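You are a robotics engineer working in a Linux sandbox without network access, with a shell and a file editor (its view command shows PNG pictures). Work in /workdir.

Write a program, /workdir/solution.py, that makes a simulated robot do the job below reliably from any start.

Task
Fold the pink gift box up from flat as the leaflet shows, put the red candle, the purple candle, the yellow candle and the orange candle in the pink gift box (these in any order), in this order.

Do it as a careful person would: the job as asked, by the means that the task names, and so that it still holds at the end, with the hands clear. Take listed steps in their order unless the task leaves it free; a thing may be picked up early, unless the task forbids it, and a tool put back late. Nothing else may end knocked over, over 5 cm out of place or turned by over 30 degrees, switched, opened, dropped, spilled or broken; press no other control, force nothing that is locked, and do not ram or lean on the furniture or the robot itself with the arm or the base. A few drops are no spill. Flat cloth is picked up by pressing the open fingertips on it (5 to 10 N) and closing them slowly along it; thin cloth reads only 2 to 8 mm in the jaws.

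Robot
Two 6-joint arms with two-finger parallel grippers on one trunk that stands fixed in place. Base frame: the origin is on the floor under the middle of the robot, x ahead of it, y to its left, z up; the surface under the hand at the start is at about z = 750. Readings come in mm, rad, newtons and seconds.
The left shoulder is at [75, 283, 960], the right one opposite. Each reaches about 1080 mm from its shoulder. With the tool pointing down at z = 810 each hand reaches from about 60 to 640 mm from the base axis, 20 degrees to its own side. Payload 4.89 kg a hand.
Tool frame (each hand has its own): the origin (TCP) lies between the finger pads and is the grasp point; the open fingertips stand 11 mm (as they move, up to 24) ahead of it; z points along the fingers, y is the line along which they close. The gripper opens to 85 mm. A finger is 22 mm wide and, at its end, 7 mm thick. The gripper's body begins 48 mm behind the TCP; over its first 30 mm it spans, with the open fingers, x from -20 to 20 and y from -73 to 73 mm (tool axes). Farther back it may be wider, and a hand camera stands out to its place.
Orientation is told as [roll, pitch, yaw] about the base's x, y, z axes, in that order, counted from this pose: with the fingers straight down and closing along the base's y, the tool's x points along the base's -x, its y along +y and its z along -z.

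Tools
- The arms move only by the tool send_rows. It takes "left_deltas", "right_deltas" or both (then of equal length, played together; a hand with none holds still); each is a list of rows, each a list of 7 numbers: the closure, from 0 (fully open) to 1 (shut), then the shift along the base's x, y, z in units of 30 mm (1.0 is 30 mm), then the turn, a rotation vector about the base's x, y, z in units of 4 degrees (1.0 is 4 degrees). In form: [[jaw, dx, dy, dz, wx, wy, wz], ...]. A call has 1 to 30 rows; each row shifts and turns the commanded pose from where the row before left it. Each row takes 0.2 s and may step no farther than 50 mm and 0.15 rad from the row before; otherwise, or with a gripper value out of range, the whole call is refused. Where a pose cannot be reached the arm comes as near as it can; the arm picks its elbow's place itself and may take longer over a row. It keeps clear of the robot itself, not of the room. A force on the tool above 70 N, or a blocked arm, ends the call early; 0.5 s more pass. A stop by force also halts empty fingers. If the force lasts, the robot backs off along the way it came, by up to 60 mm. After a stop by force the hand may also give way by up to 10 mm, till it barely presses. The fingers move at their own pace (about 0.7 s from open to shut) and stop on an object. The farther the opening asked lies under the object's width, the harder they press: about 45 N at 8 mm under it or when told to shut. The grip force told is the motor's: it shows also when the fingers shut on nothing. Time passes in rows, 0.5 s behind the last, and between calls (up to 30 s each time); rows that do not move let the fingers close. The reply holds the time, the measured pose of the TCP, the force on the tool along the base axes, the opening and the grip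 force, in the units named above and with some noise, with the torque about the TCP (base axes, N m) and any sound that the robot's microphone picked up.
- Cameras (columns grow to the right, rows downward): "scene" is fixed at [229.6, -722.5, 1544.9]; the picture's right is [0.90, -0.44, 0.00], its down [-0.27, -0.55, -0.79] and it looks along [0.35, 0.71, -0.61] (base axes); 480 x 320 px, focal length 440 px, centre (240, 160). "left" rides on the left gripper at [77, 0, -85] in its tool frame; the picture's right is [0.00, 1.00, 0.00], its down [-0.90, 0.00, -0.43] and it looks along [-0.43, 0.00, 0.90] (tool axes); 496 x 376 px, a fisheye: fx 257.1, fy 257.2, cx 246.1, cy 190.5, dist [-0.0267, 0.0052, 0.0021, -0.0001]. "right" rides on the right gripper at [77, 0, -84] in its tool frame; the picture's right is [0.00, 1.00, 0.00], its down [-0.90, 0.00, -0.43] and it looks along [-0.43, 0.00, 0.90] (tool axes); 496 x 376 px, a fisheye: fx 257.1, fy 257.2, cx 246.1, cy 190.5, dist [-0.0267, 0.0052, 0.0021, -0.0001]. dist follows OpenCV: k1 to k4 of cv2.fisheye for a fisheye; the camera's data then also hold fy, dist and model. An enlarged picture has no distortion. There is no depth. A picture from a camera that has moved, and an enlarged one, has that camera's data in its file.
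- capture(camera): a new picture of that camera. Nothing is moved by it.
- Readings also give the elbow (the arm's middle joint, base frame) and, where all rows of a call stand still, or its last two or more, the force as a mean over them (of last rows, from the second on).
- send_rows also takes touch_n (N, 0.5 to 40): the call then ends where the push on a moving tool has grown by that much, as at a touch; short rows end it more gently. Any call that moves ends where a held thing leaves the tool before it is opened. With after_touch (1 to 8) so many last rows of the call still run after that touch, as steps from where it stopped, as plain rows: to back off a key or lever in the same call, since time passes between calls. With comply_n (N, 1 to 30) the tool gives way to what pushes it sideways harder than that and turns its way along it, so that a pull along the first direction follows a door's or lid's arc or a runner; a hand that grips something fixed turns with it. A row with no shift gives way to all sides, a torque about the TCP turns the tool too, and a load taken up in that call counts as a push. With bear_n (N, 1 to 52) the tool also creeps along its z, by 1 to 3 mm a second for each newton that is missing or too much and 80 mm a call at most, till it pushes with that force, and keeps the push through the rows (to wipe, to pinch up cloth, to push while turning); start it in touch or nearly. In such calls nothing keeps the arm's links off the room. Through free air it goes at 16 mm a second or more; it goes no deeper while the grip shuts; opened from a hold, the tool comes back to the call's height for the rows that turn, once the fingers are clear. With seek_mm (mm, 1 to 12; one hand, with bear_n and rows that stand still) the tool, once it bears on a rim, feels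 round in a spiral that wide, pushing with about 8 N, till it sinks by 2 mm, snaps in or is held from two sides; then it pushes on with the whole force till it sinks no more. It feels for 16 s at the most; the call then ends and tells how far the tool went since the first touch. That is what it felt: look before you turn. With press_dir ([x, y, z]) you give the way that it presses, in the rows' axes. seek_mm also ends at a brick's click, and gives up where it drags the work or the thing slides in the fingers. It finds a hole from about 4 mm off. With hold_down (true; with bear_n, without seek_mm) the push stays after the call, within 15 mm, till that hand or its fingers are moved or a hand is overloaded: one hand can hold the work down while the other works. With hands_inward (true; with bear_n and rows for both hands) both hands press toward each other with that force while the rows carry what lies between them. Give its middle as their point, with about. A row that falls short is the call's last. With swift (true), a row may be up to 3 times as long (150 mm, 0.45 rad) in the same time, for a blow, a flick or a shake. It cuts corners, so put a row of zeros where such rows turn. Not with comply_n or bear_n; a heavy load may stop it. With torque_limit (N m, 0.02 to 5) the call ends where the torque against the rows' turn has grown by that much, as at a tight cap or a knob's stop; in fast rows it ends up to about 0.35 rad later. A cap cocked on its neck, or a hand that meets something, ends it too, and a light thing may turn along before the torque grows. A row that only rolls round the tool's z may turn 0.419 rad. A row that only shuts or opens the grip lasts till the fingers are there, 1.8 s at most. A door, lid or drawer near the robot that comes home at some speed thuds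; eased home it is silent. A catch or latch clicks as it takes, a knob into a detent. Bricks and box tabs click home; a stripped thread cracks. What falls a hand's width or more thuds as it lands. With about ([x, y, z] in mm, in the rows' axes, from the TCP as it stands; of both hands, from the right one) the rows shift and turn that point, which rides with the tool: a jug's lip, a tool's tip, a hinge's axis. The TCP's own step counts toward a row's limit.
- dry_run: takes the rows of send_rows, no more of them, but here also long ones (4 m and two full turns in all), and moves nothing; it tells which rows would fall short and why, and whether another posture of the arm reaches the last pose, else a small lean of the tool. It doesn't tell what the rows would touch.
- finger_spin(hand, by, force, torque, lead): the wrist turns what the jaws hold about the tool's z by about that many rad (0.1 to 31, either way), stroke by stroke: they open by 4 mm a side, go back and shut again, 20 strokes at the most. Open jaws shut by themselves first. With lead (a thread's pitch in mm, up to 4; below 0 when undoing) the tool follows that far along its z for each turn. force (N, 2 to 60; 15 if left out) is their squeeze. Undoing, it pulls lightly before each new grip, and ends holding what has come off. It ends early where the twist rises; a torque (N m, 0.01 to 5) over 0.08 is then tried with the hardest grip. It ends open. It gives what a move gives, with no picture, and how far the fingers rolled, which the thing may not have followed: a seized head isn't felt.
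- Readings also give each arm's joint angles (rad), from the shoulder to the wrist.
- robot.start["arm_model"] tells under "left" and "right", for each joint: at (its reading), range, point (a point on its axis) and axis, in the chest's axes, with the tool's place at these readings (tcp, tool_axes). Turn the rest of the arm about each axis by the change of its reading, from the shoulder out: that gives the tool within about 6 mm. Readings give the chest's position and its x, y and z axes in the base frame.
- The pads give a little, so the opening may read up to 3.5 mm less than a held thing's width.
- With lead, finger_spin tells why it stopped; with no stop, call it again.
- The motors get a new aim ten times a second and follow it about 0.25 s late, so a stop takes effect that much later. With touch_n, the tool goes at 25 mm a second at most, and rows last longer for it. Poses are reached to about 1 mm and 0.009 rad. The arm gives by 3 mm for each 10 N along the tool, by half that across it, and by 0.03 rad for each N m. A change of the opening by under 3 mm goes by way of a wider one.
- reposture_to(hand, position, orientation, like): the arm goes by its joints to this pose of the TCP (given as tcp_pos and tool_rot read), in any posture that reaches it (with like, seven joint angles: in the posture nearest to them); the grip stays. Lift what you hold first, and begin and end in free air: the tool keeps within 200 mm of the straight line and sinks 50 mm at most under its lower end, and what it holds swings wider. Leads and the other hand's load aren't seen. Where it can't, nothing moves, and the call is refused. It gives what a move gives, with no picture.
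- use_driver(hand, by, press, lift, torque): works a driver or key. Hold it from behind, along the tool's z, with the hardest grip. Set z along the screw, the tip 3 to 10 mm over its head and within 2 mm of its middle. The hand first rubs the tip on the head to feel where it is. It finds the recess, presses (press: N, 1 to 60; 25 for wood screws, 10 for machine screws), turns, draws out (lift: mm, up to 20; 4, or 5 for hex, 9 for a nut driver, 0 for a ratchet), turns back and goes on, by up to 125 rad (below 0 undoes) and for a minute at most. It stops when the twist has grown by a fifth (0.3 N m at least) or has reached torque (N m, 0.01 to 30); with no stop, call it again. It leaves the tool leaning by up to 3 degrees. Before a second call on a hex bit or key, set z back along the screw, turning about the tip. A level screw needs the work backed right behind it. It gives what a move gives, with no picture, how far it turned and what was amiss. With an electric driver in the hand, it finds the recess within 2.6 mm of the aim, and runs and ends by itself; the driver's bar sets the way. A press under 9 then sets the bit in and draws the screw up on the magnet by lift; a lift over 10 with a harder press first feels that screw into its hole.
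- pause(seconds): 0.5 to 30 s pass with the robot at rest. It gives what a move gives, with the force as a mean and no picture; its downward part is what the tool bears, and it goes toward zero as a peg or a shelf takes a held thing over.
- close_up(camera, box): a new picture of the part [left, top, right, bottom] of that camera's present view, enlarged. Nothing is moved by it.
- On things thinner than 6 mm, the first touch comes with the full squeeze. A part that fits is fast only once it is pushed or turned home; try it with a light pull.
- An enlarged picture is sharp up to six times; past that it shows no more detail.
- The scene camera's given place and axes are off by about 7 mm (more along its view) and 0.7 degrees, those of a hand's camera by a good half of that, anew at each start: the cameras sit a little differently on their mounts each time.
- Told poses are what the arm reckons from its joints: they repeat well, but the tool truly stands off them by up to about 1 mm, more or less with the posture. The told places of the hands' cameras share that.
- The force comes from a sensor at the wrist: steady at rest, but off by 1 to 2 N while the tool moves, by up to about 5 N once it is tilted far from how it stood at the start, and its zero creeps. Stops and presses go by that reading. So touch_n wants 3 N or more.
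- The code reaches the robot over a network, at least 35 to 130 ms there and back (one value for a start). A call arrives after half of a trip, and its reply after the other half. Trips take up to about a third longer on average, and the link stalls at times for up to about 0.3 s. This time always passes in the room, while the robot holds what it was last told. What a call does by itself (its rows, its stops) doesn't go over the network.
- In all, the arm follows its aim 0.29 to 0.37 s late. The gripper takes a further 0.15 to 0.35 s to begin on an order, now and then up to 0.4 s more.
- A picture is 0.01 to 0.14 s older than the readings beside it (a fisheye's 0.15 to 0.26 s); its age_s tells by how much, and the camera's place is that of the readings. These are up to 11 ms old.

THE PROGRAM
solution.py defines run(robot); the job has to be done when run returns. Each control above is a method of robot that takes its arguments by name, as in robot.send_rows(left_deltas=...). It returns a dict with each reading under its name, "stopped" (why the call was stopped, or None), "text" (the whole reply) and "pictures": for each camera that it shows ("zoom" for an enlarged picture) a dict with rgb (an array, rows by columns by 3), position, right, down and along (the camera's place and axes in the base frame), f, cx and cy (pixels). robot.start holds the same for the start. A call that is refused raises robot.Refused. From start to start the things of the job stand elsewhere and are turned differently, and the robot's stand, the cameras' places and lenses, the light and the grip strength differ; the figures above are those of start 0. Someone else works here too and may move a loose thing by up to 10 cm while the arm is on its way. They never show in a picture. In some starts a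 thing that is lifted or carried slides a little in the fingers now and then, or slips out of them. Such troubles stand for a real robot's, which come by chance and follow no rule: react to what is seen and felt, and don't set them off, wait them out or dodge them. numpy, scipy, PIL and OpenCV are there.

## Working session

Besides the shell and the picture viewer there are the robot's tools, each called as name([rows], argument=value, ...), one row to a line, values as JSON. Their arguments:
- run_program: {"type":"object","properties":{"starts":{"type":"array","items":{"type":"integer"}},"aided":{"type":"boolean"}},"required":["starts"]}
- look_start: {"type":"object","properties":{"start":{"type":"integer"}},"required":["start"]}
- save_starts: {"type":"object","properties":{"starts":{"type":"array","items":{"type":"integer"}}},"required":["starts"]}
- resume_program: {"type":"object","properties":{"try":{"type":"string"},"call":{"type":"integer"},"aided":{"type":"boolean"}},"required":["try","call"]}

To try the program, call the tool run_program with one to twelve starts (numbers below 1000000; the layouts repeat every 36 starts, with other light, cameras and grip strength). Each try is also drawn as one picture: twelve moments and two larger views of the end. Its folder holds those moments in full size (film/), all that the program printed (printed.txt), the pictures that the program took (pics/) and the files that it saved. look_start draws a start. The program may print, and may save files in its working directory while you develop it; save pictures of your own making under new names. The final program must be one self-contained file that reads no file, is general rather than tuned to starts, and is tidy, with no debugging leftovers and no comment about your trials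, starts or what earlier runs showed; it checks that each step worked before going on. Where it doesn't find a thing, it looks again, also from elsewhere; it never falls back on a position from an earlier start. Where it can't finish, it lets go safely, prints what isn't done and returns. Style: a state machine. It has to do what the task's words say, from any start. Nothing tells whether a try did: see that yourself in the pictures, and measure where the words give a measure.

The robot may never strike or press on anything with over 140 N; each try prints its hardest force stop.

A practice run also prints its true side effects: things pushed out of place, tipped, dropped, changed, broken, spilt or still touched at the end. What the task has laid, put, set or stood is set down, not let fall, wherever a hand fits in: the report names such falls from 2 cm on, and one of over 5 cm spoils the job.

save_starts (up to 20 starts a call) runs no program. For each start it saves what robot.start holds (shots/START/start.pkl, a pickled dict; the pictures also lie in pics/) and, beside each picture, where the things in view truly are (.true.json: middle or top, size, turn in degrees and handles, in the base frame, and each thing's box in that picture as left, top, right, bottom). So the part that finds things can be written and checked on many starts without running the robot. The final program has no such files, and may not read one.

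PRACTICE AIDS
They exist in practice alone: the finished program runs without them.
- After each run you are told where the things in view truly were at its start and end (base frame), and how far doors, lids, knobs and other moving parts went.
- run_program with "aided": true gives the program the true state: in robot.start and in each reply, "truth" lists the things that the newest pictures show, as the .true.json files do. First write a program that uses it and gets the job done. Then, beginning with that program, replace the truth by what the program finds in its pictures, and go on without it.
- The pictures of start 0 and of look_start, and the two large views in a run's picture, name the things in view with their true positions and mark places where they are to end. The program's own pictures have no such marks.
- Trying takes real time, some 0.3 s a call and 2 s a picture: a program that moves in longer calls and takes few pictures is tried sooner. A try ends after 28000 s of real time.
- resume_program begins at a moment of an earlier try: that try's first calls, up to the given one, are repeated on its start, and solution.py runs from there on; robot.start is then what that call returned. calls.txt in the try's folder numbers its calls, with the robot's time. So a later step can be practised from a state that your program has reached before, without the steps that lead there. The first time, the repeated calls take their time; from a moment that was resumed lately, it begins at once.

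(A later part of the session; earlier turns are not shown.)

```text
start 115: the program ran to its end; ended at 653 s after 270 calls; force stops 0; side effects: none; picture: runs/069_start115/film.png
truly, at the start (base frame, mm): pink gift box middle [758.0, -351.0, 751.0], turned 12.0 degrees; red candle middle [894.0, -155.0, 769.0], turned -156.0 degrees; pink gift box inside top [757.0, -347.0, 753.0], turned 12.0 degrees; purple candle middle [813.0, -108.0, 769.0], turned 85.0 degrees; yellow candle middle [497.0, -491.0, 769.0], turned -110.0 degrees; orange candle middle [523.0, -593.0, 769.0], turned -162.0 degrees; green t-shirt middle [308.0, -766.0, 781.0], its own corners (two of the hem, then the upper outer ends) [[264.0, -770.0, 752.0], [313.0, -737.0, 751.0], [346.0, -683.0, 751.0], [300.0, -826.0, 751.0]], the middle of its top edge [367.0, -734.0, 769.0], 20% lying open; pink gift box left back ear middle [618.0, -287.0, 751.0], turned to 0.0 degrees (shut 90.0, open 0.0); pink gift box left front ear middle [655.0, -466.0, 751.0], turned to 0.0 degrees (shut 90.0, open 0.0); pink gift box back wall middle [739.0, -260.0, 751.0], turned to 0.0 degrees (shut 90.0, open 0.0); pink gift box left inner wall middle [578.0, -389.0, 751.0], turned to 0.0 degrees (shut 90.0, open 0.0); pink gift box left wall top middle [607.0, -383.0, 751.0], turned to 0.0 degrees (shut 90.0, open 0.0); cream ribbon reel middle [699.0, -826.0, 760.0], turned -135.0 degrees; pink gift box left outer wall middle [636.0, -377.0, 751.0], turned to 0.0 degrees (shut 90.0, open 0.0)
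truly, at the end (base frame, mm): pink gift box middle [730.0, -344.0, 751.0], turned 82.0 degrees; red candle middle [698.0, -339.0, 772.0], turned 174.0 degrees; pink gift box inside top [727.0, -343.0, 753.0], turned 82.0 degrees; purple candle middle [758.0, -348.0, 772.0], turned 9.0 degrees; yellow candle middle [736.0, -288.0, 772.0], turned -35.0 degrees; orange candle middle [719.0, -399.0, 772.0], turned -72.0 degrees; green t-shirt middle [308.0, -766.0, 781.0], its own corners (two of the hem, then the upper outer ends) [[264.0, -770.0, 752.0], [313.0, -737.0, 751.0], [346.0, -683.0, 751.0], [300.0, -826.0, 751.0]], the middle of its top edge [367.0, -734.0, 769.0], 20% lying open
truly, parts that move: pink gift box left back ear turns from 90 (shut) to 0 (open) degrees: 0 at the start, -30.7 to 145.1 on the way, 89.6 at the end; pink gift box left front ear turns from 90 (shut) to 0 (open) degrees: 0 at the start, -27.9 to 143.3 on the way, 89.5 at the end; pink gift box back wall turns from 90 (shut) to 0 (open) degrees: 0 at the start, 0 to 147.5 on the way, 89.5 at the end; pink gift box left inner wall turns from 90 (shut) to 0 (open) degrees: 0 at the start, 0 to 108.8 on the way, 89.6 at the end; pink gift box left wall top turns from 90 (shut) to 0 (open) degrees: 0 at the start, 0 to 98.8 on the way, 89.7 at the end; pink gift box left outer wall turns from 90 (shut) to 0 (open) degrees: 0 at the start, 0 to 90 on the way, 89.4 at the end; pink gift box front wall turns from 90 (shut) to 0 (open) degrees: 0 at the start, 0 to 146.7 on the way, 86 at the end; pink gift box right outer wall turns from 90 (shut) to 0 (open) degrees: 0 at the start, 0 to 89.9 on the way, 89.4 at the end
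done

start 116: the program ran to its end; ended at 734 s after 300 calls; force stops 0; side effects: none; picture: runs/069_start116/film.png
truly, at the start (base frame, mm): pink gift box middle [725.0, -434.0, 751.0], turned -119.0 degrees; red candle middle [775.0, -188.0, 769.0], turned 63.0 degrees; pink gift box inside top [728.0, -436.0, 753.0], turned -119.0 degrees; purple candle middle [898.0, -199.0, 769.0], turned -25.0 degrees; yellow candle middle [462.0, -414.0, 769.0], turned 132.0 degrees; orange candle middle [497.0, -622.0, 769.0], turned 152.0 degrees; pink gift box right front ear middle [584.0, -497.0, 751.0], turned to 0.0 degrees (shut 90.0, open 0.0); pink gift box right inner wall middle [634.0, -594.0, 751.0], turned to 0.0 degrees (shut 90.0, open 0.0); pink gift box right wall top middle [649.0, -569.0, 751.0], turned to 0.0 degrees (shut 90.0, open 0.0); pink gift box right outer wall middle [663.0, -543.0, 751.0], turned to 0.0 degrees (shut 90.0, open 0.0); green t-shirt middle [308.0, -766.0, 781.0], its own corners (two of the hem, then the upper outer ends) [[264.0, -770.0, 752.0], [313.0, -737.0, 751.0], [346.0, -683.0, 751.0], [300.0, -826.0, 751.0]], the middle of its top edge [367.0, -734.0, 769.0], 20% lying open; pink gift box front wall middle [643.0, -388.0, 751.0], turned to 0.0 degrees (shut 90.0, open 0.0); pink gift box right back ear middle [744.0, -587.0, 751.0], turned to 0.0 degrees (shut 90.0, open 0.0); pink gift box left front ear middle [705.0, -280.0, 751.0], turned to 0.0 degrees (shut 90.0, open 0.0); pink gift box back wall middle [806.0, -479.0, 751.0], turned to 0.0 degrees (shut 90.0, open 0.0); cream ribbon reel middle [699.0, -826.0, 760.0], turned -135.0 degrees
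truly, at the end (base frame, mm): pink gift box middle [673.0, -399.0, 751.0], turned -178.0 degrees; red candle middle [675.0, -430.0, 772.0], turned -26.0 degrees; pink gift box inside top [673.0, -403.0, 753.0], turned -178.0 degrees; purple candle middle [730.0, -398.0, 772.0], turned -85.0 degrees; yellow candle middle [674.0, -367.0, 772.0], turned -154.0 degrees; orange candle middle [618.0, -396.0, 772.0], turned -163.0 degrees; green t-shirt middle [308.0, -766.0, 781.0], its own corners (two of the hem, then the upper outer ends) [[264.0, -770.0, 752.0], [313.0, -737.0, 751.0], [346.0, -683.0, 751.0], [300.0, -826.0, 751.0]], the middle of its top edge [367.0, -734.0, 769.0], 20% lying open; pink gift box right back ear middle [579.0, -440.0, 779.0], turned to 89.5 degrees (shut 90.0, open 0.0); pink gift box right wall top middle [578.0, -401.0, 805.0], turned to 90.3 degrees (shut 90.0, open 0.0); pink gift box right outer wall middle [575.0, -401.0, 778.0], turned to 89.4 degrees (shut 90.0, open 0.0); pink gift box right inner wall middle [582.0, -401.0, 778.0], turned to 88.9 degrees (shut 90.0, open 0.0); pink gift box right front ear middle [577.0, -364.0, 777.0], turned to 89.6 degrees (shut 90.0, open 0.0)
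truly, parts that move: pink gift box right front ear turns from 90 (shut) to 0 (open) degrees: 0 at the start, -48.5 to 142.8 on the way, 89.6 at the end; pink gift box right inner wall turns from 90 (shut) to 0 (open) degrees: 0 at the start, 0 to 108.9 on the way, 88.9 at the end; pink gift box right wall top turns from 90 (shut) to 0 (open) degrees: 0 at the start, 0 to 99.1 on the way, 90.3 at the end; pink gift box right outer wall turns from 90 (shut) to 0 (open) degrees: 0 at the start, 0 to 90.5 on the way, 89.4 at the end; pink gift box front wall turns from 90 (shut) to 0 (open) degrees: 0 at the start, 0 to 151.8 on the way, 89.1 at the end; pink gift box right back ear turns from 90 (shut) to 0 (open) degrees: 0 at the start, -31 to 141.5 on the way, 89.5 at the end; pink gift box left front ear turns from 90 (shut) to 0 (open) degrees: 0 at the start, -48.5 to 146.8 on the way, 89.6 at the end; pink gift box back wall turns from 90 (shut) to 0 (open) degrees: 0 at the start, 0 to 147.6 on the way, 86.1 at the end
done

start 117: the program ran to its end; ended at 676 s after 260 calls; force stops 0; side effects: none; picture: runs/069_start117/film.png
truly, at the start (base frame, mm): pink gift box middle [640.0, 218.0, 751.0], turned -140.0 degrees; red candle middle [718.0, 435.0, 769.0], turned 179.0 degrees; pink gift box inside top [643.0, 215.0, 753.0], turned -140.0 degrees; purple candle middle [592.0, 433.0, 769.0], turned -50.0 degrees; yellow candle middle [586.0, -109.0, 769.0], turned 140.0 degrees; orange candle middle [794.0, -101.0, 769.0], turned -79.0 degrees; pink gift box front wall middle [581.0, 290.0, 751.0], turned to 0.0 degrees (shut 90.0, open 0.0); pink gift box left front ear middle [678.0, 368.0, 751.0], turned to 0.0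 degrees (shut 90.0, open 0.0); pink gift box right front ear middle [486.0, 210.0, 751.0], turned to 0.0 degrees (shut 90.0, open 0.0); pink gift box left outer wall middle [737.0, 298.0, 751.0], turned to 0.0 degrees (shut 90.0, open 0.0); pink gift box right back ear middle [603.0, 68.0, 751.0], turned to 0.0 degrees (shut 90.0, open 0.0); pink gift box left wall top middle [760.0, 317.0, 751.0], turned to 0.0 degrees (shut 90.0, open 0.0); green t-shirt middle [659.0, -324.0, 781.0], its own corners (two of the hem, then the upper outer ends) [[631.0, -358.0, 752.0], [642.0, -300.0, 751.0], [627.0, -238.0, 751.0], [696.0, -372.0, 751.0]], the middle of its top edge [679.0, -260.0, 769.0], 20% lying open; pink gift box left inner wall middle [782.0, 336.0, 751.0], turned to 0.0 degrees (shut 90.0, open 0.0); pink gift box right outer wall middle [544.0, 139.0, 751.0], turned to 0.0 degrees (shut 90.0, open 0.0); pink gift box right inner wall middle [498.0, 101.0, 751.0], turned to 0.0 degrees (shut 90.0, open 0.0)
truly, at the end (base frame, mm): pink gift box middle [625.0, 198.0, 751.0], turned -10.0 degrees; red candle middle [620.0, 169.0, 772.0], turned -29.0 degrees; pink gift box inside top [625.0, 202.0, 753.0], turned -10.0 degrees; purple candle middle [630.0, 225.0, 772.0], turned -50.0 degrees; yellow candle middle [570.0, 206.0, 772.0], turned 155.0 degrees; orange candle middle [680.0, 190.0, 772.0], turned -64.0 degrees; pink gift box left wall top middle [531.0, 215.0, 805.0], turned to 88.0 degrees (shut 90.0, open 0.0); pink gift box left outer wall middle [528.0, 216.0, 778.0], turned to 89.4 degrees (shut 90.0, open 0.0); pink gift box left inner wall middle [535.0, 215.0, 779.0], turned to 91.2 degrees (shut 90.0, open 0.0); pink gift box left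 back ear middle [538.0, 253.0, 779.0], turned to 89.5 degrees (shut 90.0, open 0.0); pink gift box front wall middle [613.0, 133.0, 778.0], turned to 89.7 degrees (shut 90.0, open 0.0); pink gift box back wall middle [637.0, 266.0, 778.0], turned to 86.1 degrees (shut 90.0, open 0.0)
truly, parts that move: pink gift box front wall turns from 90 (shut) to 0 (open) degrees: 0 at the start, 0 to 152.1 on the way, 89.7 at the end; pink gift box left front ear turns from 90 (shut) to 0 (open) degrees: 0 at the start, -49.6 to 141.7 on the way, 89.6 at the end; pink gift box right front ear turns from 90 (shut) to 0 (open) degrees: 0 at the start, -49.6 to 146.6 on the way, 89.6 at the end; pink gift box left outer wall turns from 90 (shut) to 0 (open) degrees: 0 at the start, 0 to 90.5 on the way, 89.4 at the end; pink gift box right back ear turns from 90 (shut) to 0 (open) degrees: 0 at the start, -29.2 to 142 on the way, 89.5 at the end; pink gift box left wall top turns from 90 (shut) to 0 (open) degrees: 0 at the start, 0 to 98.9 on the way, 88 at the end; pink gift box left inner wall turns from 90 (shut) to 0 (open) degrees: 0 at the start, -0.7 to 108.8 on the way, 91.2 at the end; pink gift box right outer wall turns from 90 (shut) to 0 (open) degrees: 0 at the start, 0 to 90.5 on the way, 89.4 at the end
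done

start 118: the program ran to its end; ended at 712 s after 303 calls; force stops 0; side effects: none; picture: runs/069_start118/film.png
truly, at the start (base frame, mm): pink gift box middle [649.0, 156.0, 751.0], turned -62.0 degrees; red candle middle [525.0, 483.0, 769.0], turned 54.0 degrees; pink gift box inside top [653.0, 158.0, 753.0], turned -62.0 degrees; purple candle middle [673.0, 487.0, 769.0], turned 84.0 degrees; yellow candle middle [536.0, -81.0, 769.0], turned 150.0 degrees; orange candle middle [823.0, -35.0, 769.0], turned -127.0 degrees; pink gift box right front ear middle [626.0, 3.0, 751.0], turned to 0.0 degrees (shut 90.0, open 0.0); pink gift box right wall top middle [722.0, 19.0, 751.0], turned to 0.0 degrees (shut 90.0, open 0.0); pink gift box right inner wall middle [735.0, -7.0, 751.0], turned to 0.0 degrees (shut 90.0, open 0.0); pink gift box right outer wall middle [708.0, 46.0, 751.0], turned to 0.0 degrees (shut 90.0, open 0.0); pink gift box front wall middle [567.0, 113.0, 751.0], turned to 0.0 degrees (shut 90.0, open 0.0); pink gift box left inner wall middle [564.0, 319.0, 751.0], turned to 0.0 degrees (shut 90.0, open 0.0); pink gift box left wall top middle [577.0, 293.0, 751.0], turned to 0.0 degrees (shut 90.0, open 0.0); pink gift box right back ear middle [789.0, 89.0, 751.0], turned to 0.0 degrees (shut 90.0, open 0.0); pink gift box left outer wall middle [591.0, 267.0, 751.0], turned to 0.0 degrees (shut 90.0, open 0.0); pink gift box left front ear middle [510.0, 224.0, 751.0], turned to 0.0 degrees (shut 90.0, open 0.0)
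truly, at the end (base frame, mm): pink gift box middle [579.0, 426.0, 751.0], turned -14.0 degrees; red candle middle [525.0, 481.0, 772.0], turned 54.0 degrees; pink gift box inside top [580.0, 430.0, 753.0], turned -14.0 degrees; purple candle middle [523.0, 434.0, 772.0], turned 165.0 degrees; yellow candle middle [574.0, 385.0, 772.0], turned 98.0 degrees; orange candle middle [593.0, 449.0, 772.0], turned 167.0 degrees; pink gift box left wall top middle [486.0, 448.0, 805.0], turned to 88.5 degrees (shut 90.0, open 0.0); pink gift box front wall middle [563.0, 361.0, 778.0], turned to 89.5 degrees (shut 90.0, open 0.0); pink gift box left outer wall middle [483.0, 449.0, 778.0], turned to 89.4 degrees (shut 90.0, open 0.0); pink gift box left inner wall middle [490.0, 447.0, 779.0], turned to 90.7 degrees (shut 90.0, open 0.0)
truly, parts that move: pink gift box right front ear turns from 90 (shut) to 0 (open) degrees: 0 at the start, -41.5 to 146.1 on the way, 89.6 at the end; pink gift box right wall top turns from 90 (shut) to 0 (open) degrees: 0 at the start, 0 to 99.2 on the way, 87.5 at the end; pink gift box right inner wall turns from 90 (shut) to 0 (open) degrees: 0 at the start, 0 to 108 on the way, 91.7 at the end; pink gift box right outer wall turns from 90 (shut) to 0 (open) degrees: 0 at the start, 0 to 90.3 on the way, 89.4 at the end; pink gift box front wall turns from 90 (shut) to 0 (open) degrees: 0 at the start, 0 to 150 on the way, 89.5 at the end; pink gift box left inner wall turns from 90 (shut) to 0 (open) degrees: 0 at the start, -0.7 to 109.4 on the way, 90.7 at the end; pink gift box left wall top turns from 90 (shut) to 0 (open) degrees: 0 at the start, 0 to 97.9 on the way, 88.5 at the end; pink gift box right back ear turns from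 90 (shut) to 0 (open) degrees: 0 at the start, -27.9 to 143 on the way, 89.5 at the end
setback in pack: the candle does not stand where it should
setback in recover: the candle does not stand where it should
setback in pack: no room for the red candle
setback in pack: no room for the red candle
setback in pack: no room for the red candle
setback in pack: no room for the red candle
setback in pack: no room for the red candle
setback in pack: no room for the red candle
setback in pack: no room for the red candle
setback in pack: no room for the red candle
setback in pack: no room for the red candle
setback in pack: no room for the red candle
setback in pack: no room for the red candle
setback in pack: no room for the red candle
setback in pack: no room for the red candle
not done: the red candle is not in the box

start 119: the program ran to its end; ended at 678 s after 271 calls; force stops 0; side effects: none; picture: runs/069_start119/film.png
truly, at the start (base frame, mm): pink gift box middle [667.0, -354.0, 751.0], turned 54.0 degrees; red candle middle [873.0, -170.0, 769.0], turned 131.0 degrees; pink gift box inside top [663.0, -352.0, 753.0], turned 54.0 degrees; purple candle middle [924.0, -265.0, 769.0], turned -32.0 degrees; yellow candle middle [449.0, -502.0, 769.0], turned -9.0 degrees; orange candle middle [500.0, -633.0, 769.0], turned 72.0 degrees; pink gift box left inner wall middle [557.0, -503.0, 751.0], turned to 0.0 degrees (shut 90.0, open 0.0); pink gift box left wall top middle [575.0, -479.0, 751.0], turned to 0.0 degrees (shut 90.0, open 0.0); green t-shirt middle [308.0, -766.0, 781.0], its own corners (two of the hem, then the upper outer ends) [[264.0, -770.0, 752.0], [313.0, -737.0, 751.0], [346.0, -683.0, 751.0], [300.0,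 -826.0, 751.0]], the middle of its top edge [367.0, -734.0, 769.0], 20% lying open; pink gift box left outer wall middle [592.0, -455.0, 751.0], turned to 0.0 degrees (shut 90.0, open 0.0); pink gift box left back ear middle [519.0, -400.0, 751.0], turned to 0.0 degrees (shut 90.0, open 0.0); pink gift box right back ear middle [666.0, -200.0, 751.0], turned to 0.0 degrees (shut 90.0, open 0.0); pink gift box back wall middle [592.0, -299.0, 751.0], turned to 0.0 degrees (shut 90.0, open 0.0); pink gift box left front ear middle [667.0, -509.0, 751.0], turned to 0.0 degrees (shut 90.0, open 0.0); pink gift box right outer wall middle [741.0, -254.0, 751.0], turned to 0.0 degrees (shut 90.0, open 0.0); pink gift box right wall top middle [758.0, -230.0, 751.0], turned to 0.0 degrees (shut 90.0, open 0.0)
truly, at the end (base frame, mm): pink gift box middle [668.0, -354.0, 751.0], turned 5.0 degrees; red candle middle [613.0, -355.0, 772.0], turned 71.0 degrees; pink gift box inside top [668.0, -350.0, 753.0], turned 5.0 degrees; purple candle middle [672.0, -392.0, 772.0], turned -107.0 degrees; yellow candle middle [665.0, -326.0, 772.0], turned 82.0 degrees; orange candle middle [725.0, -349.0, 772.0], turned 117.0 degrees; green t-shirt middle [308.0, -766.0, 781.0], its own corners (two of the hem, then the upper outer ends) [[264.0, -770.0, 752.0], [313.0, -737.0, 751.0], [346.0, -683.0, 751.0], [300.0, -826.0, 751.0]], the middle of its top edge [367.0, -734.0, 769.0], 20% lying open; pink gift box left front ear middle [577.0, -400.0, 779.0], turned to 89.5 degrees (shut 90.0, open 0.0); pink gift box left wall top middle [573.0, -362.0, 805.0], turned to 90.5 degrees (shut 90.0, open 0.0); pink gift box left outer wall middle [570.0, -362.0, 778.0], turned to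 89.4 degrees (shut 90.0, open 0.0)
truly, parts that move: pink gift box left inner wall turns from 90 (shut) to 0 (open) degrees: 0 at the start, 0 to 108.7 on the way, 88.7 at the end; pink gift box left wall top turns from 90 (shut) to 0 (open) degrees: 0 at the start, 0 to 99.2 on the way, 90.5 at the end; pink gift box left outer wall turns from 90 (shut) to 0 (open) degrees: 0 at the start, 0 to 90.5 on the way, 89.4 at the end; pink gift box left back ear turns from 90 (shut) to 0 (open) degrees: 0 at the start, -40.4 to 143.2 on the way, 89.6 at the end; pink gift box right back ear turns from 90 (shut) to 0 (open) degrees: 0 at the start, -40.4 to 145.9 on the way, 89.6 at the end; pink gift box back wall turns from 90 (shut) to 0 (open) degrees: 0 at the start, 0 to 149.7 on the way, 89.5 at the end; pink gift box left front ear turns from 90 (shut) to 0 (open) degrees: 0 at the start, -27.9 to 139.4 on the way, 89.5 at the end; pink gift box right outer wall turns from 90 (shut) to 0 (open) degrees: 0 at the start, 0 to 90.4 on the way, 89.4 at the end
done

start 120: the program ran to its end; ended at 188 s after 122 calls; force stops 0; side effects: none; picture: runs/069_start120/film.png
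truly, at the start (base frame, mm): pink gift box middle [777.0, -337.0, 751.0], turned 81.0 degrees; red candle middle [885.0, -87.0, 769.0], turned -48.0 degrees; pink gift box inside top [773.0, -336.0, 753.0], turned 81.0 degrees; purple candle middle [929.0, -156.0, 769.0], turned -92.0 degrees; yellow candle middle [549.0, -329.0, 769.0], turned -21.0 degrees; orange candle middle [609.0, -530.0, 769.0], turned -28.0 degrees; green t-shirt middle [379.0, -695.0, 781.0], its own corners (two of the hem, then the upper outer ends) [[335.0, -699.0, 752.0], [384.0, -666.0, 751.0], [416.0, -612.0, 751.0], [370.0, -755.0, 751.0]], the middle of its top edge [438.0, -664.0, 769.0], 20% lying open; pink gift box left back ear middle [666.0, -445.0, 751.0], turned to 0.0 degrees (shut 90.0, open 0.0); pink gift box left inner wall middle [747.0, -519.0, 751.0], turned to 0.0 degrees (shut 90.0, open 0.0); pink gift box back wall middle [685.0, -322.0, 751.0], turned to 0.0 degrees (shut 90.0, open 0.0); pink gift box left wall top middle [752.0, -490.0, 751.0], turned to 0.0 degrees (shut 90.0, open 0.0); pink gift box left outer wall middle [757.0, -460.0, 751.0], turned to 0.0 degrees (shut 90.0, open 0.0); pink gift box right back ear middle [707.0, -199.0, 751.0], turned to 0.0 degrees (shut 90.0, open 0.0)
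truly, at the end (base frame, mm): pink gift box middle [777.0, -337.0, 751.0], turned 81.0 degrees; red candle middle [885.0, -87.0, 769.0], turned -48.0 degrees; pink gift box inside top [773.0, -336.0, 753.0], turned 81.0 degrees; purple candle middle [929.0, -156.0, 769.0], turned -92.0 degrees; yellow candle middle [549.0, -329.0, 769.0], turned -21.0 degrees; orange candle middle [609.0, -530.0, 769.0], turned -28.0 degrees; green t-shirt middle [379.0, -695.0, 781.0], its own corners (two of the hem, then the upper outer ends) [[335.0, -699.0, 752.0], [384.0, -666.0, 751.0], [416.0, -612.0, 751.0], [370.0, -755.0, 751.0]], the middle of its top edge [438.0, -664.0, 769.0], 20% lying open
truly, parts that move: pink gift box left back ear turns from 90 (shut) to 0 (open) degrees: 0 at the start, 0 to 0 on the way, 0 at the end; pink gift box left inner wall turns from 90 (shut) to 0 (open) degrees: 0 at the start, 0 to 0 on the way, 0 at the end; pink gift box back wall turns from 90 (shut) to 0 (open) degrees: 0 at the start, 0 to 0 on the way, 0 at the end; pink gift box left wall top turns from 90 (shut) to 0 (open) degrees: 0 at the start, 0 to 0 on the way, 0 at the end; pink gift box left outer wall turns from 90 (shut) to 0 (open) degrees: 0 at the start, 0 to 0 on the way, 0 at the end; pink gift box right back ear turns from 90 (shut) to 0 (open) degrees: 0 at the start, 0 to 0 on the way, 0 at the end; pink gift box right outer wall turns from 90 (shut) to 0 (open) degrees: 0 at the start, 0 to 0 on the way, 0 at the end; pink gift box front wall turns from 90 (shut) to 0 (open) degrees: 0 at the start, 0 to 0 on the way, 0 at the end
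setback in survey: the blank is not to be seen
setback in survey: the blank is not to be seen
setback in survey: the blank is not to be seen
setback in survey: the blank is not to be seen
setback in survey: the blank is not to be seen
setback in survey: the blank is not to be seen
setback in survey: the blank is not to be seen
setback in survey: the blank is not to be seen
setback in survey: the blank is not to be seen
setback in survey: the blank is not to be seen
setback in survey: the blank is not to be seen
setback in survey: the blank is not to be seen
setback in survey: the blank is not to be seen
setback in survey: the blank is not to be seen
setback in survey: the blank is not to be seen
not done: the box is not folded; the red candle is not in the box; the purple candle is not in the box; the yellow candle is not in the box; the orange candle is not in the box

start 121: the program ran to its end; ended at 651 s after 261 calls; force stops 0; side effects: none; picture: runs/069_start121/film.png
truly, at the start (base frame, mm): pink gift box middle [762.0, -348.0, 751.0], turned 85.0 degrees; red candle middle [809.0, -82.0, 769.0], turned -116.0 degrees; pink gift box inside top [758.0, -347.0, 753.0], turned 85.0 degrees; purple candle middle [954.0, -139.0, 769.0], turned -6.0 degrees; yellow candle middle [533.0, -488.0, 769.0], turned -164.0 degrees; orange candle middle [514.0, -373.0, 769.0], turned -9.0 degrees; green t-shirt middle [379.0, -695.0, 781.0], its own corners (two of the hem, then the upper outer ends) [[335.0, -699.0, 752.0], [384.0, -666.0, 751.0], [416.0, -612.0, 751.0], [370.0, -755.0, 751.0]], the middle of its top edge [438.0, -664.0, 769.0], 20% lying open; pink gift box left back ear middle [660.0, -464.0, 751.0], turned to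 0.0 degrees (shut 90.0, open 0.0); pink gift box right back ear middle [681.0, -216.0, 751.0], turned to 0.0 degrees (shut 90.0, open 0.0); pink gift box right inner wall middle [777.0, -164.0, 751.0], turned to 0.0 degrees (shut 90.0, open 0.0); pink gift box left inner wall middle [746.0, -531.0, 751.0], turned to 0.0 degrees (shut 90.0, open 0.0); pink gift box left wall top middle [748.0, -502.0, 751.0], turned to 0.0 degrees (shut 90.0, open 0.0); pink gift box right wall top middle [775.0, -193.0, 751.0], turned to 0.0 degrees (shut 90.0, open 0.0); pink gift box left outer wall middle [751.0, -472.0, 751.0], turned to 0.0 degrees (shut 90.0, open 0.0)
truly, at the end (base frame, mm): pink gift box middle [714.0, -354.0, 751.0], turned 8.0 degrees; red candle middle [660.0, -364.0, 772.0], turned -146.0 degrees; pink gift box inside top [713.0, -350.0, 753.0], turned 8.0 degrees; purple candle middle [769.0, -343.0, 772.0], turned -22.0 degrees; yellow candle middle [709.0, -320.0, 772.0], turned -74.0 degrees; orange candle middle [719.0, -385.0, 772.0], turned -79.0 degrees; green t-shirt middle [379.0, -695.0, 781.0], its own corners (two of the hem, then the upper outer ends) [[335.0, -699.0, 752.0], [384.0, -666.0, 751.0], [416.0, -612.0, 751.0], [370.0, -755.0, 751.0]], the middle of its top edge [438.0, -664.0, 769.0], 20% lying open
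truly, parts that move: pink gift box left back ear turns from 90 (shut) to 0 (open) degrees: 0 at the start, -29.9 to 142 on the way, 89.6 at the end; pink gift box right back ear turns from 90 (shut) to 0 (open) degrees: 0 at the start, -29.9 to 145.3 on the way, 89.6 at the end; pink gift box right inner wall turns from 90 (shut) to 0 (open) degrees: 0 at the start, 0 to 108 on the way, 90.8 at the end; pink gift box left inner wall turns from 90 (shut) to 0 (open) degrees: 0 at the start, -0.1 to 109.2 on the way, 90.8 at the end; pink gift box left wall top turns from 90 (shut) to 0 (open) degrees: 0 at the start, -0.1 to 98.1 on the way, 88.4 at the end; pink gift box right wall top turns from 90 (shut) to 0 (open) degrees: 0 at the start, 0 to 98.4 on the way, 88.4 at the end; pink gift box left outer wall turns from 90 (shut) to 0 (open) degrees: 0 at the start, 0 to 90.3 on the way, 89.4 at the end; pink gift box back wall turns from 90 (shut) to 0 (open) degrees: 0 at the start, 0 to 147.3 on the way, 89.1 at the end
done

start 122: the program ran to its end; ended at 733 s after 298 calls; force stops 0; side effects: none; picture: runs/069_start122/film.png
truly, at the start (base frame, mm): pink gift box middle [718.0, -355.0, 751.0], turned 54.0 degrees; red candle middle [1091.0, -240.0, 769.0], turned -24.0 degrees; pink gift box inside top [715.0, -353.0, 753.0], turned 54.0 degrees; purple candle middle [943.0, -284.0, 769.0], turned 174.0 degrees; yellow candle middle [488.0, -454.0, 769.0], turned -11.0 degrees; orange candle middle [424.0, -509.0, 769.0], turned -44.0 degrees; green t-shirt middle [379.0, -695.0, 781.0], its own corners (two of the hem, then the upper outer ends) [[335.0, -699.0, 752.0], [384.0, -666.0, 751.0], [416.0, -612.0,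 751.0], [370.0, -755.0, 751.0]], the middle of its top edge [438.0, -664.0, 769.0], 20% lying open; pink gift box left back ear middle [571.0, -403.0, 751.0], turned to 0.0 degrees (shut 90.0, open 0.0); pink gift box left inner wall middle [610.0, -505.0, 751.0], turned to 0.0 degrees (shut 90.0, open 0.0); pink gift box left wall top middle [627.0, -481.0, 751.0], turned to 0.0 degrees (shut 90.0, open 0.0); pink gift box left outer wall middle [645.0, -457.0, 751.0], turned to 0.0 degrees (shut 90.0, open 0.0); pink gift box right back ear middle [716.0, -201.0, 751.0], turned to 0.0 degrees (shut 90.0, open 0.0); pink gift box back wall middle [642.0, -301.0, 751.0], turned to 0.0 degrees (shut 90.0, open 0.0); pink gift box left front ear middle [719.0, -510.0, 751.0], turned to 0.0 degrees (shut 90.0, open 0.0)
truly, at the end (base frame, mm): pink gift box middle [715.0, -332.0, 751.0], turned 5.0 degrees; red candle middle [772.0, -328.0, 772.0], turned -25.0 degrees; pink gift box inside top [715.0, -328.0, 753.0], turned 5.0 degrees; purple candle middle [719.0, -368.0, 772.0], turned 98.0 degrees; yellow candle middle [713.0, -305.0, 772.0], turned 78.0 degrees; orange candle middle [659.0, -333.0, 772.0], turned -14.0 degrees; green t-shirt middle [379.0, -695.0, 781.0], its own corners (two of the hem, then the upper outer ends) [[335.0, -699.0, 752.0], [384.0, -666.0, 751.0], [416.0, -612.0, 751.0], [370.0, -755.0, 751.0]], the middle of its top edge [438.0, -664.0, 769.0], 20% lying open
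truly, parts that move: pink gift box left back ear turns from 90 (shut) to 0 (open) degrees: 0 at the start, -43.2 to 141.4 on the way, 89.6 at the end; pink gift box left inner wall turns from 90 (shut) to 0 (open) degrees: 0 at the start, 0 to 109.3 on the way, 90.9 at the end; pink gift box left wall top turns from 90 (shut) to 0 (open) degrees: 0 at the start, 0 to 98.5 on the way, 88.3 at the end; pink gift box left outer wall turns from 90 (shut) to 0 (open) degrees: 0 at the start, 0 to 89.9 on the way, 89.4 at the end; pink gift box right back ear turns from 90 (shut) to 0 (open) degrees: 0 at the start, -43.2 to 146.4 on the way, 89.6 at the end; pink gift box back wall turns from 90 (shut) to 0 (open) degrees: 0 at the start, 0 to 150.4 on the way, 89.2 at the end; pink gift box left front ear turns from 90 (shut) to 0 (open) degrees: 0 at the start, -27.9 to 141 on the way, 89.5 at the end; pink gift box front wall turns from 90 (shut) to 0 (open) degrees: 0 at the start, 0 to 146.8 on the way, 86.1 at the end
done

start 123: the program ran to its end; ended at 662 s after 259 calls; force stops 0; side effects: none; picture: runs/069_start123/film.png
truly, at the start (base frame, mm): pink gift box middle [694.0, 160.0, 751.0], turned 108.0 degrees; red candle middle [565.0, 456.0, 769.0], turned 149.0 degrees; pink gift box inside top [690.0, 159.0, 753.0], turned 108.0 degrees; purple candle middle [733.0, 462.0, 769.0], turned -145.0 degrees; yellow candle middle [782.0, -169.0, 769.0], turned -103.0 degrees; orange candle middle [516.0, -15.0, 769.0], turned 79.0 degrees; pink gift box right inner wall middle [635.0, 335.0, 751.0], turned to 0.0 degrees (shut 90.0, open 0.0); pink gift box right back ear middle [567.0, 249.0, 751.0], turned to 0.0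 degrees (shut 90.0, open 0.0); pink gift box right wall top middle [645.0, 307.0, 751.0], turned to 0.0 degrees (shut 90.0, open 0.0); pink gift box right outer wall middle [654.0, 279.0, 751.0], turned to 0.0 degrees (shut 90.0, open 0.0); pink gift box right front ear middle [741.0, 307.0, 751.0], turned to 0.0 degrees (shut 90.0, open 0.0); pink gift box back wall middle [605.0, 131.0, 751.0], turned to 0.0 degrees (shut 90.0, open 0.0); pink gift box left back ear middle [646.0, 13.0, 751.0], turned to 0.0 degrees (shut 90.0, open 0.0); pink gift box left inner wall middle [752.0, -14.0, 751.0], turned to 0.0 degrees (shut 90.0, open 0.0); pink gift box left wall top middle [743.0, 13.0, 751.0], turned to 0.0 degrees (shut 90.0, open 0.0); pink gift box left outer wall middle [733.0, 42.0, 751.0], turned to 0.0 degrees (shut 90.0, open 0.0)
truly, at the end (base frame, mm): pink gift box middle [605.0, 173.0, 751.0], turned -173.0 degrees; red candle middle [602.0, 207.0, 772.0], turned 134.0 degrees; pink gift box inside top [606.0, 169.0, 753.0], turned -173.0 degrees; purple candle middle [663.0, 186.0, 772.0], turned 170.0 degrees; yellow candle middle [550.0, 172.0, 772.0], turned -102.0 degrees; orange candle middle [610.0, 140.0, 772.0], turned 50.0 degrees; pink gift box right wall top middle [511.0, 161.0, 805.0], turned to 89.1 degrees (shut 90.0, open 0.0); pink gift box right front ear middle [506.0, 199.0, 779.0], turned to 89.5 degrees (shut 90.0, open 0.0); pink gift box right outer wall middle [508.0, 160.0, 778.0], turned to 89.4 degrees (shut 90.0, open 0.0); pink gift box right inner wall middle [515.0, 161.0, 779.0], turned to 90.2 degrees (shut 90.0, open 0.0); pink gift box front wall middle [597.0, 241.0, 778.0], turned to 86.0 degrees (shut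 90.0, open 0.0); pink gift box back wall middle [614.0, 107.0, 778.0], turned to 89.3 degrees (shut 90.0, open 0.0); pink gift box left wall top middle [700.0, 185.0, 805.0], turned to 87.9 degrees (shut 90.0, open 0.0)
truly, parts that move: pink gift box right inner wall turns from 90 (shut) to 0 (open) degrees: 0 at the start, 0 to 109.3 on the way, 90.2 at the end; pink gift box right back ear turns from 90 (shut) to 0 (open) degrees: 0 at the start, -45.1 to 141.5 on the way, 89.6 at the end; pink gift box right wall top turns from 90 (shut) to 0 (open) degrees: 0 at the start, 0 to 98.7 on the way, 89.1 at the end; pink gift box right outer wall turns from 90 (shut) to 0 (open) degrees: 0 at the start, 0 to 90.4 on the way, 89.4 at the end; pink gift box right front ear turns from 90 (shut) to 0 (open) degrees: 0 at the start, -27.9 to 141.6 on the way, 89.5 at the end; pink gift box back wall turns from 90 (shut) to 0 (open) degrees: 0 at the start, 0 to 150.9 on the way, 89.3 at the end; pink gift box left back ear turns from 90 (shut) to 0 (open) degrees: 0 at the start, -45.1 to 143.3 on the way, 89.6 at the end; pink gift box left inner wall turns from 90 (shut) to 0 (open) degrees: 0 at the start, 0 to 108.7 on the way, 91.3 at the end
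done
```

```bash
cd /workdir; ls; ls runs | tail -30; wc -l src/*; cat runs/069_start120/printed.txt | head -30; cat runs/069_start118/printed.txt
```

```text
dev
pics
runs
shots
solution.py
src
start0
058_start105
058_start106
058_start107
058_start108
058_start109
058_start110
058_start111
059_start110
059_start111
060_start110
061_start110
062_start111
063_start110
064_start110
065_start110
066_start110
067_start111
068_start111
069_start112
069_start113
069_start114
069_start115
069_start116
069_start117
069_start118
069_start119
069_start120
069_start121
069_start122
069_start123
  112 src/a_base.py
  123 src/b_arm.py
   85 src/c_box.py
  302 src/d_vision.py
   88 src/e_paths.py
  408 src/f_plan.py
   99 src/g_hands.py
  553 src/h_job.py
 1770 total
setback in survey: the blank is not to be seen
setback in survey: the blank is not to be seen
setback in survey: the blank is not to be seen
setback in survey: the blank is not to be seen
setback in survey: the blank is not to be seen
setback in survey: the blank is not to be seen
setback in survey: the blank is not to be seen
setback in survey: the blank is not to be seen
setback in survey: the blank is not to be seen
setback in survey: the blank is not to be seen
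setback in survey: the blank is not to be seen
setback in survey: the blank is not to be seen
setback in survey: the blank is not to be seen
setback in survey: the blank is not to be seen
setback in survey: the blank is not to be seen
not done: the box is not folded; the red candle is not in the box; the purple candle is not in the box; the yellow candle is not in the box; the orange candle is not in the box
setback in pack: the candle does not stand where it should
setback in recover: the candle does not stand where it should
setback in pack: no room for the red candle
setback in pack: no room for the red candle
setback in pack: no room for the red candle
setback in pack: no room for the red candle
setback in pack: no room for the red candle
setback in pack: no room for the red candle
setback in pack: no room for the red candle
setback in pack: no room for the red candle
setback in pack: no room for the red candle
setback in pack: no room for the red candle
setback in pack: no room for the red candle
setback in pack: no room for the red candle
setback in pack: no room for the red candle
not done: the red candle is not in the box
```

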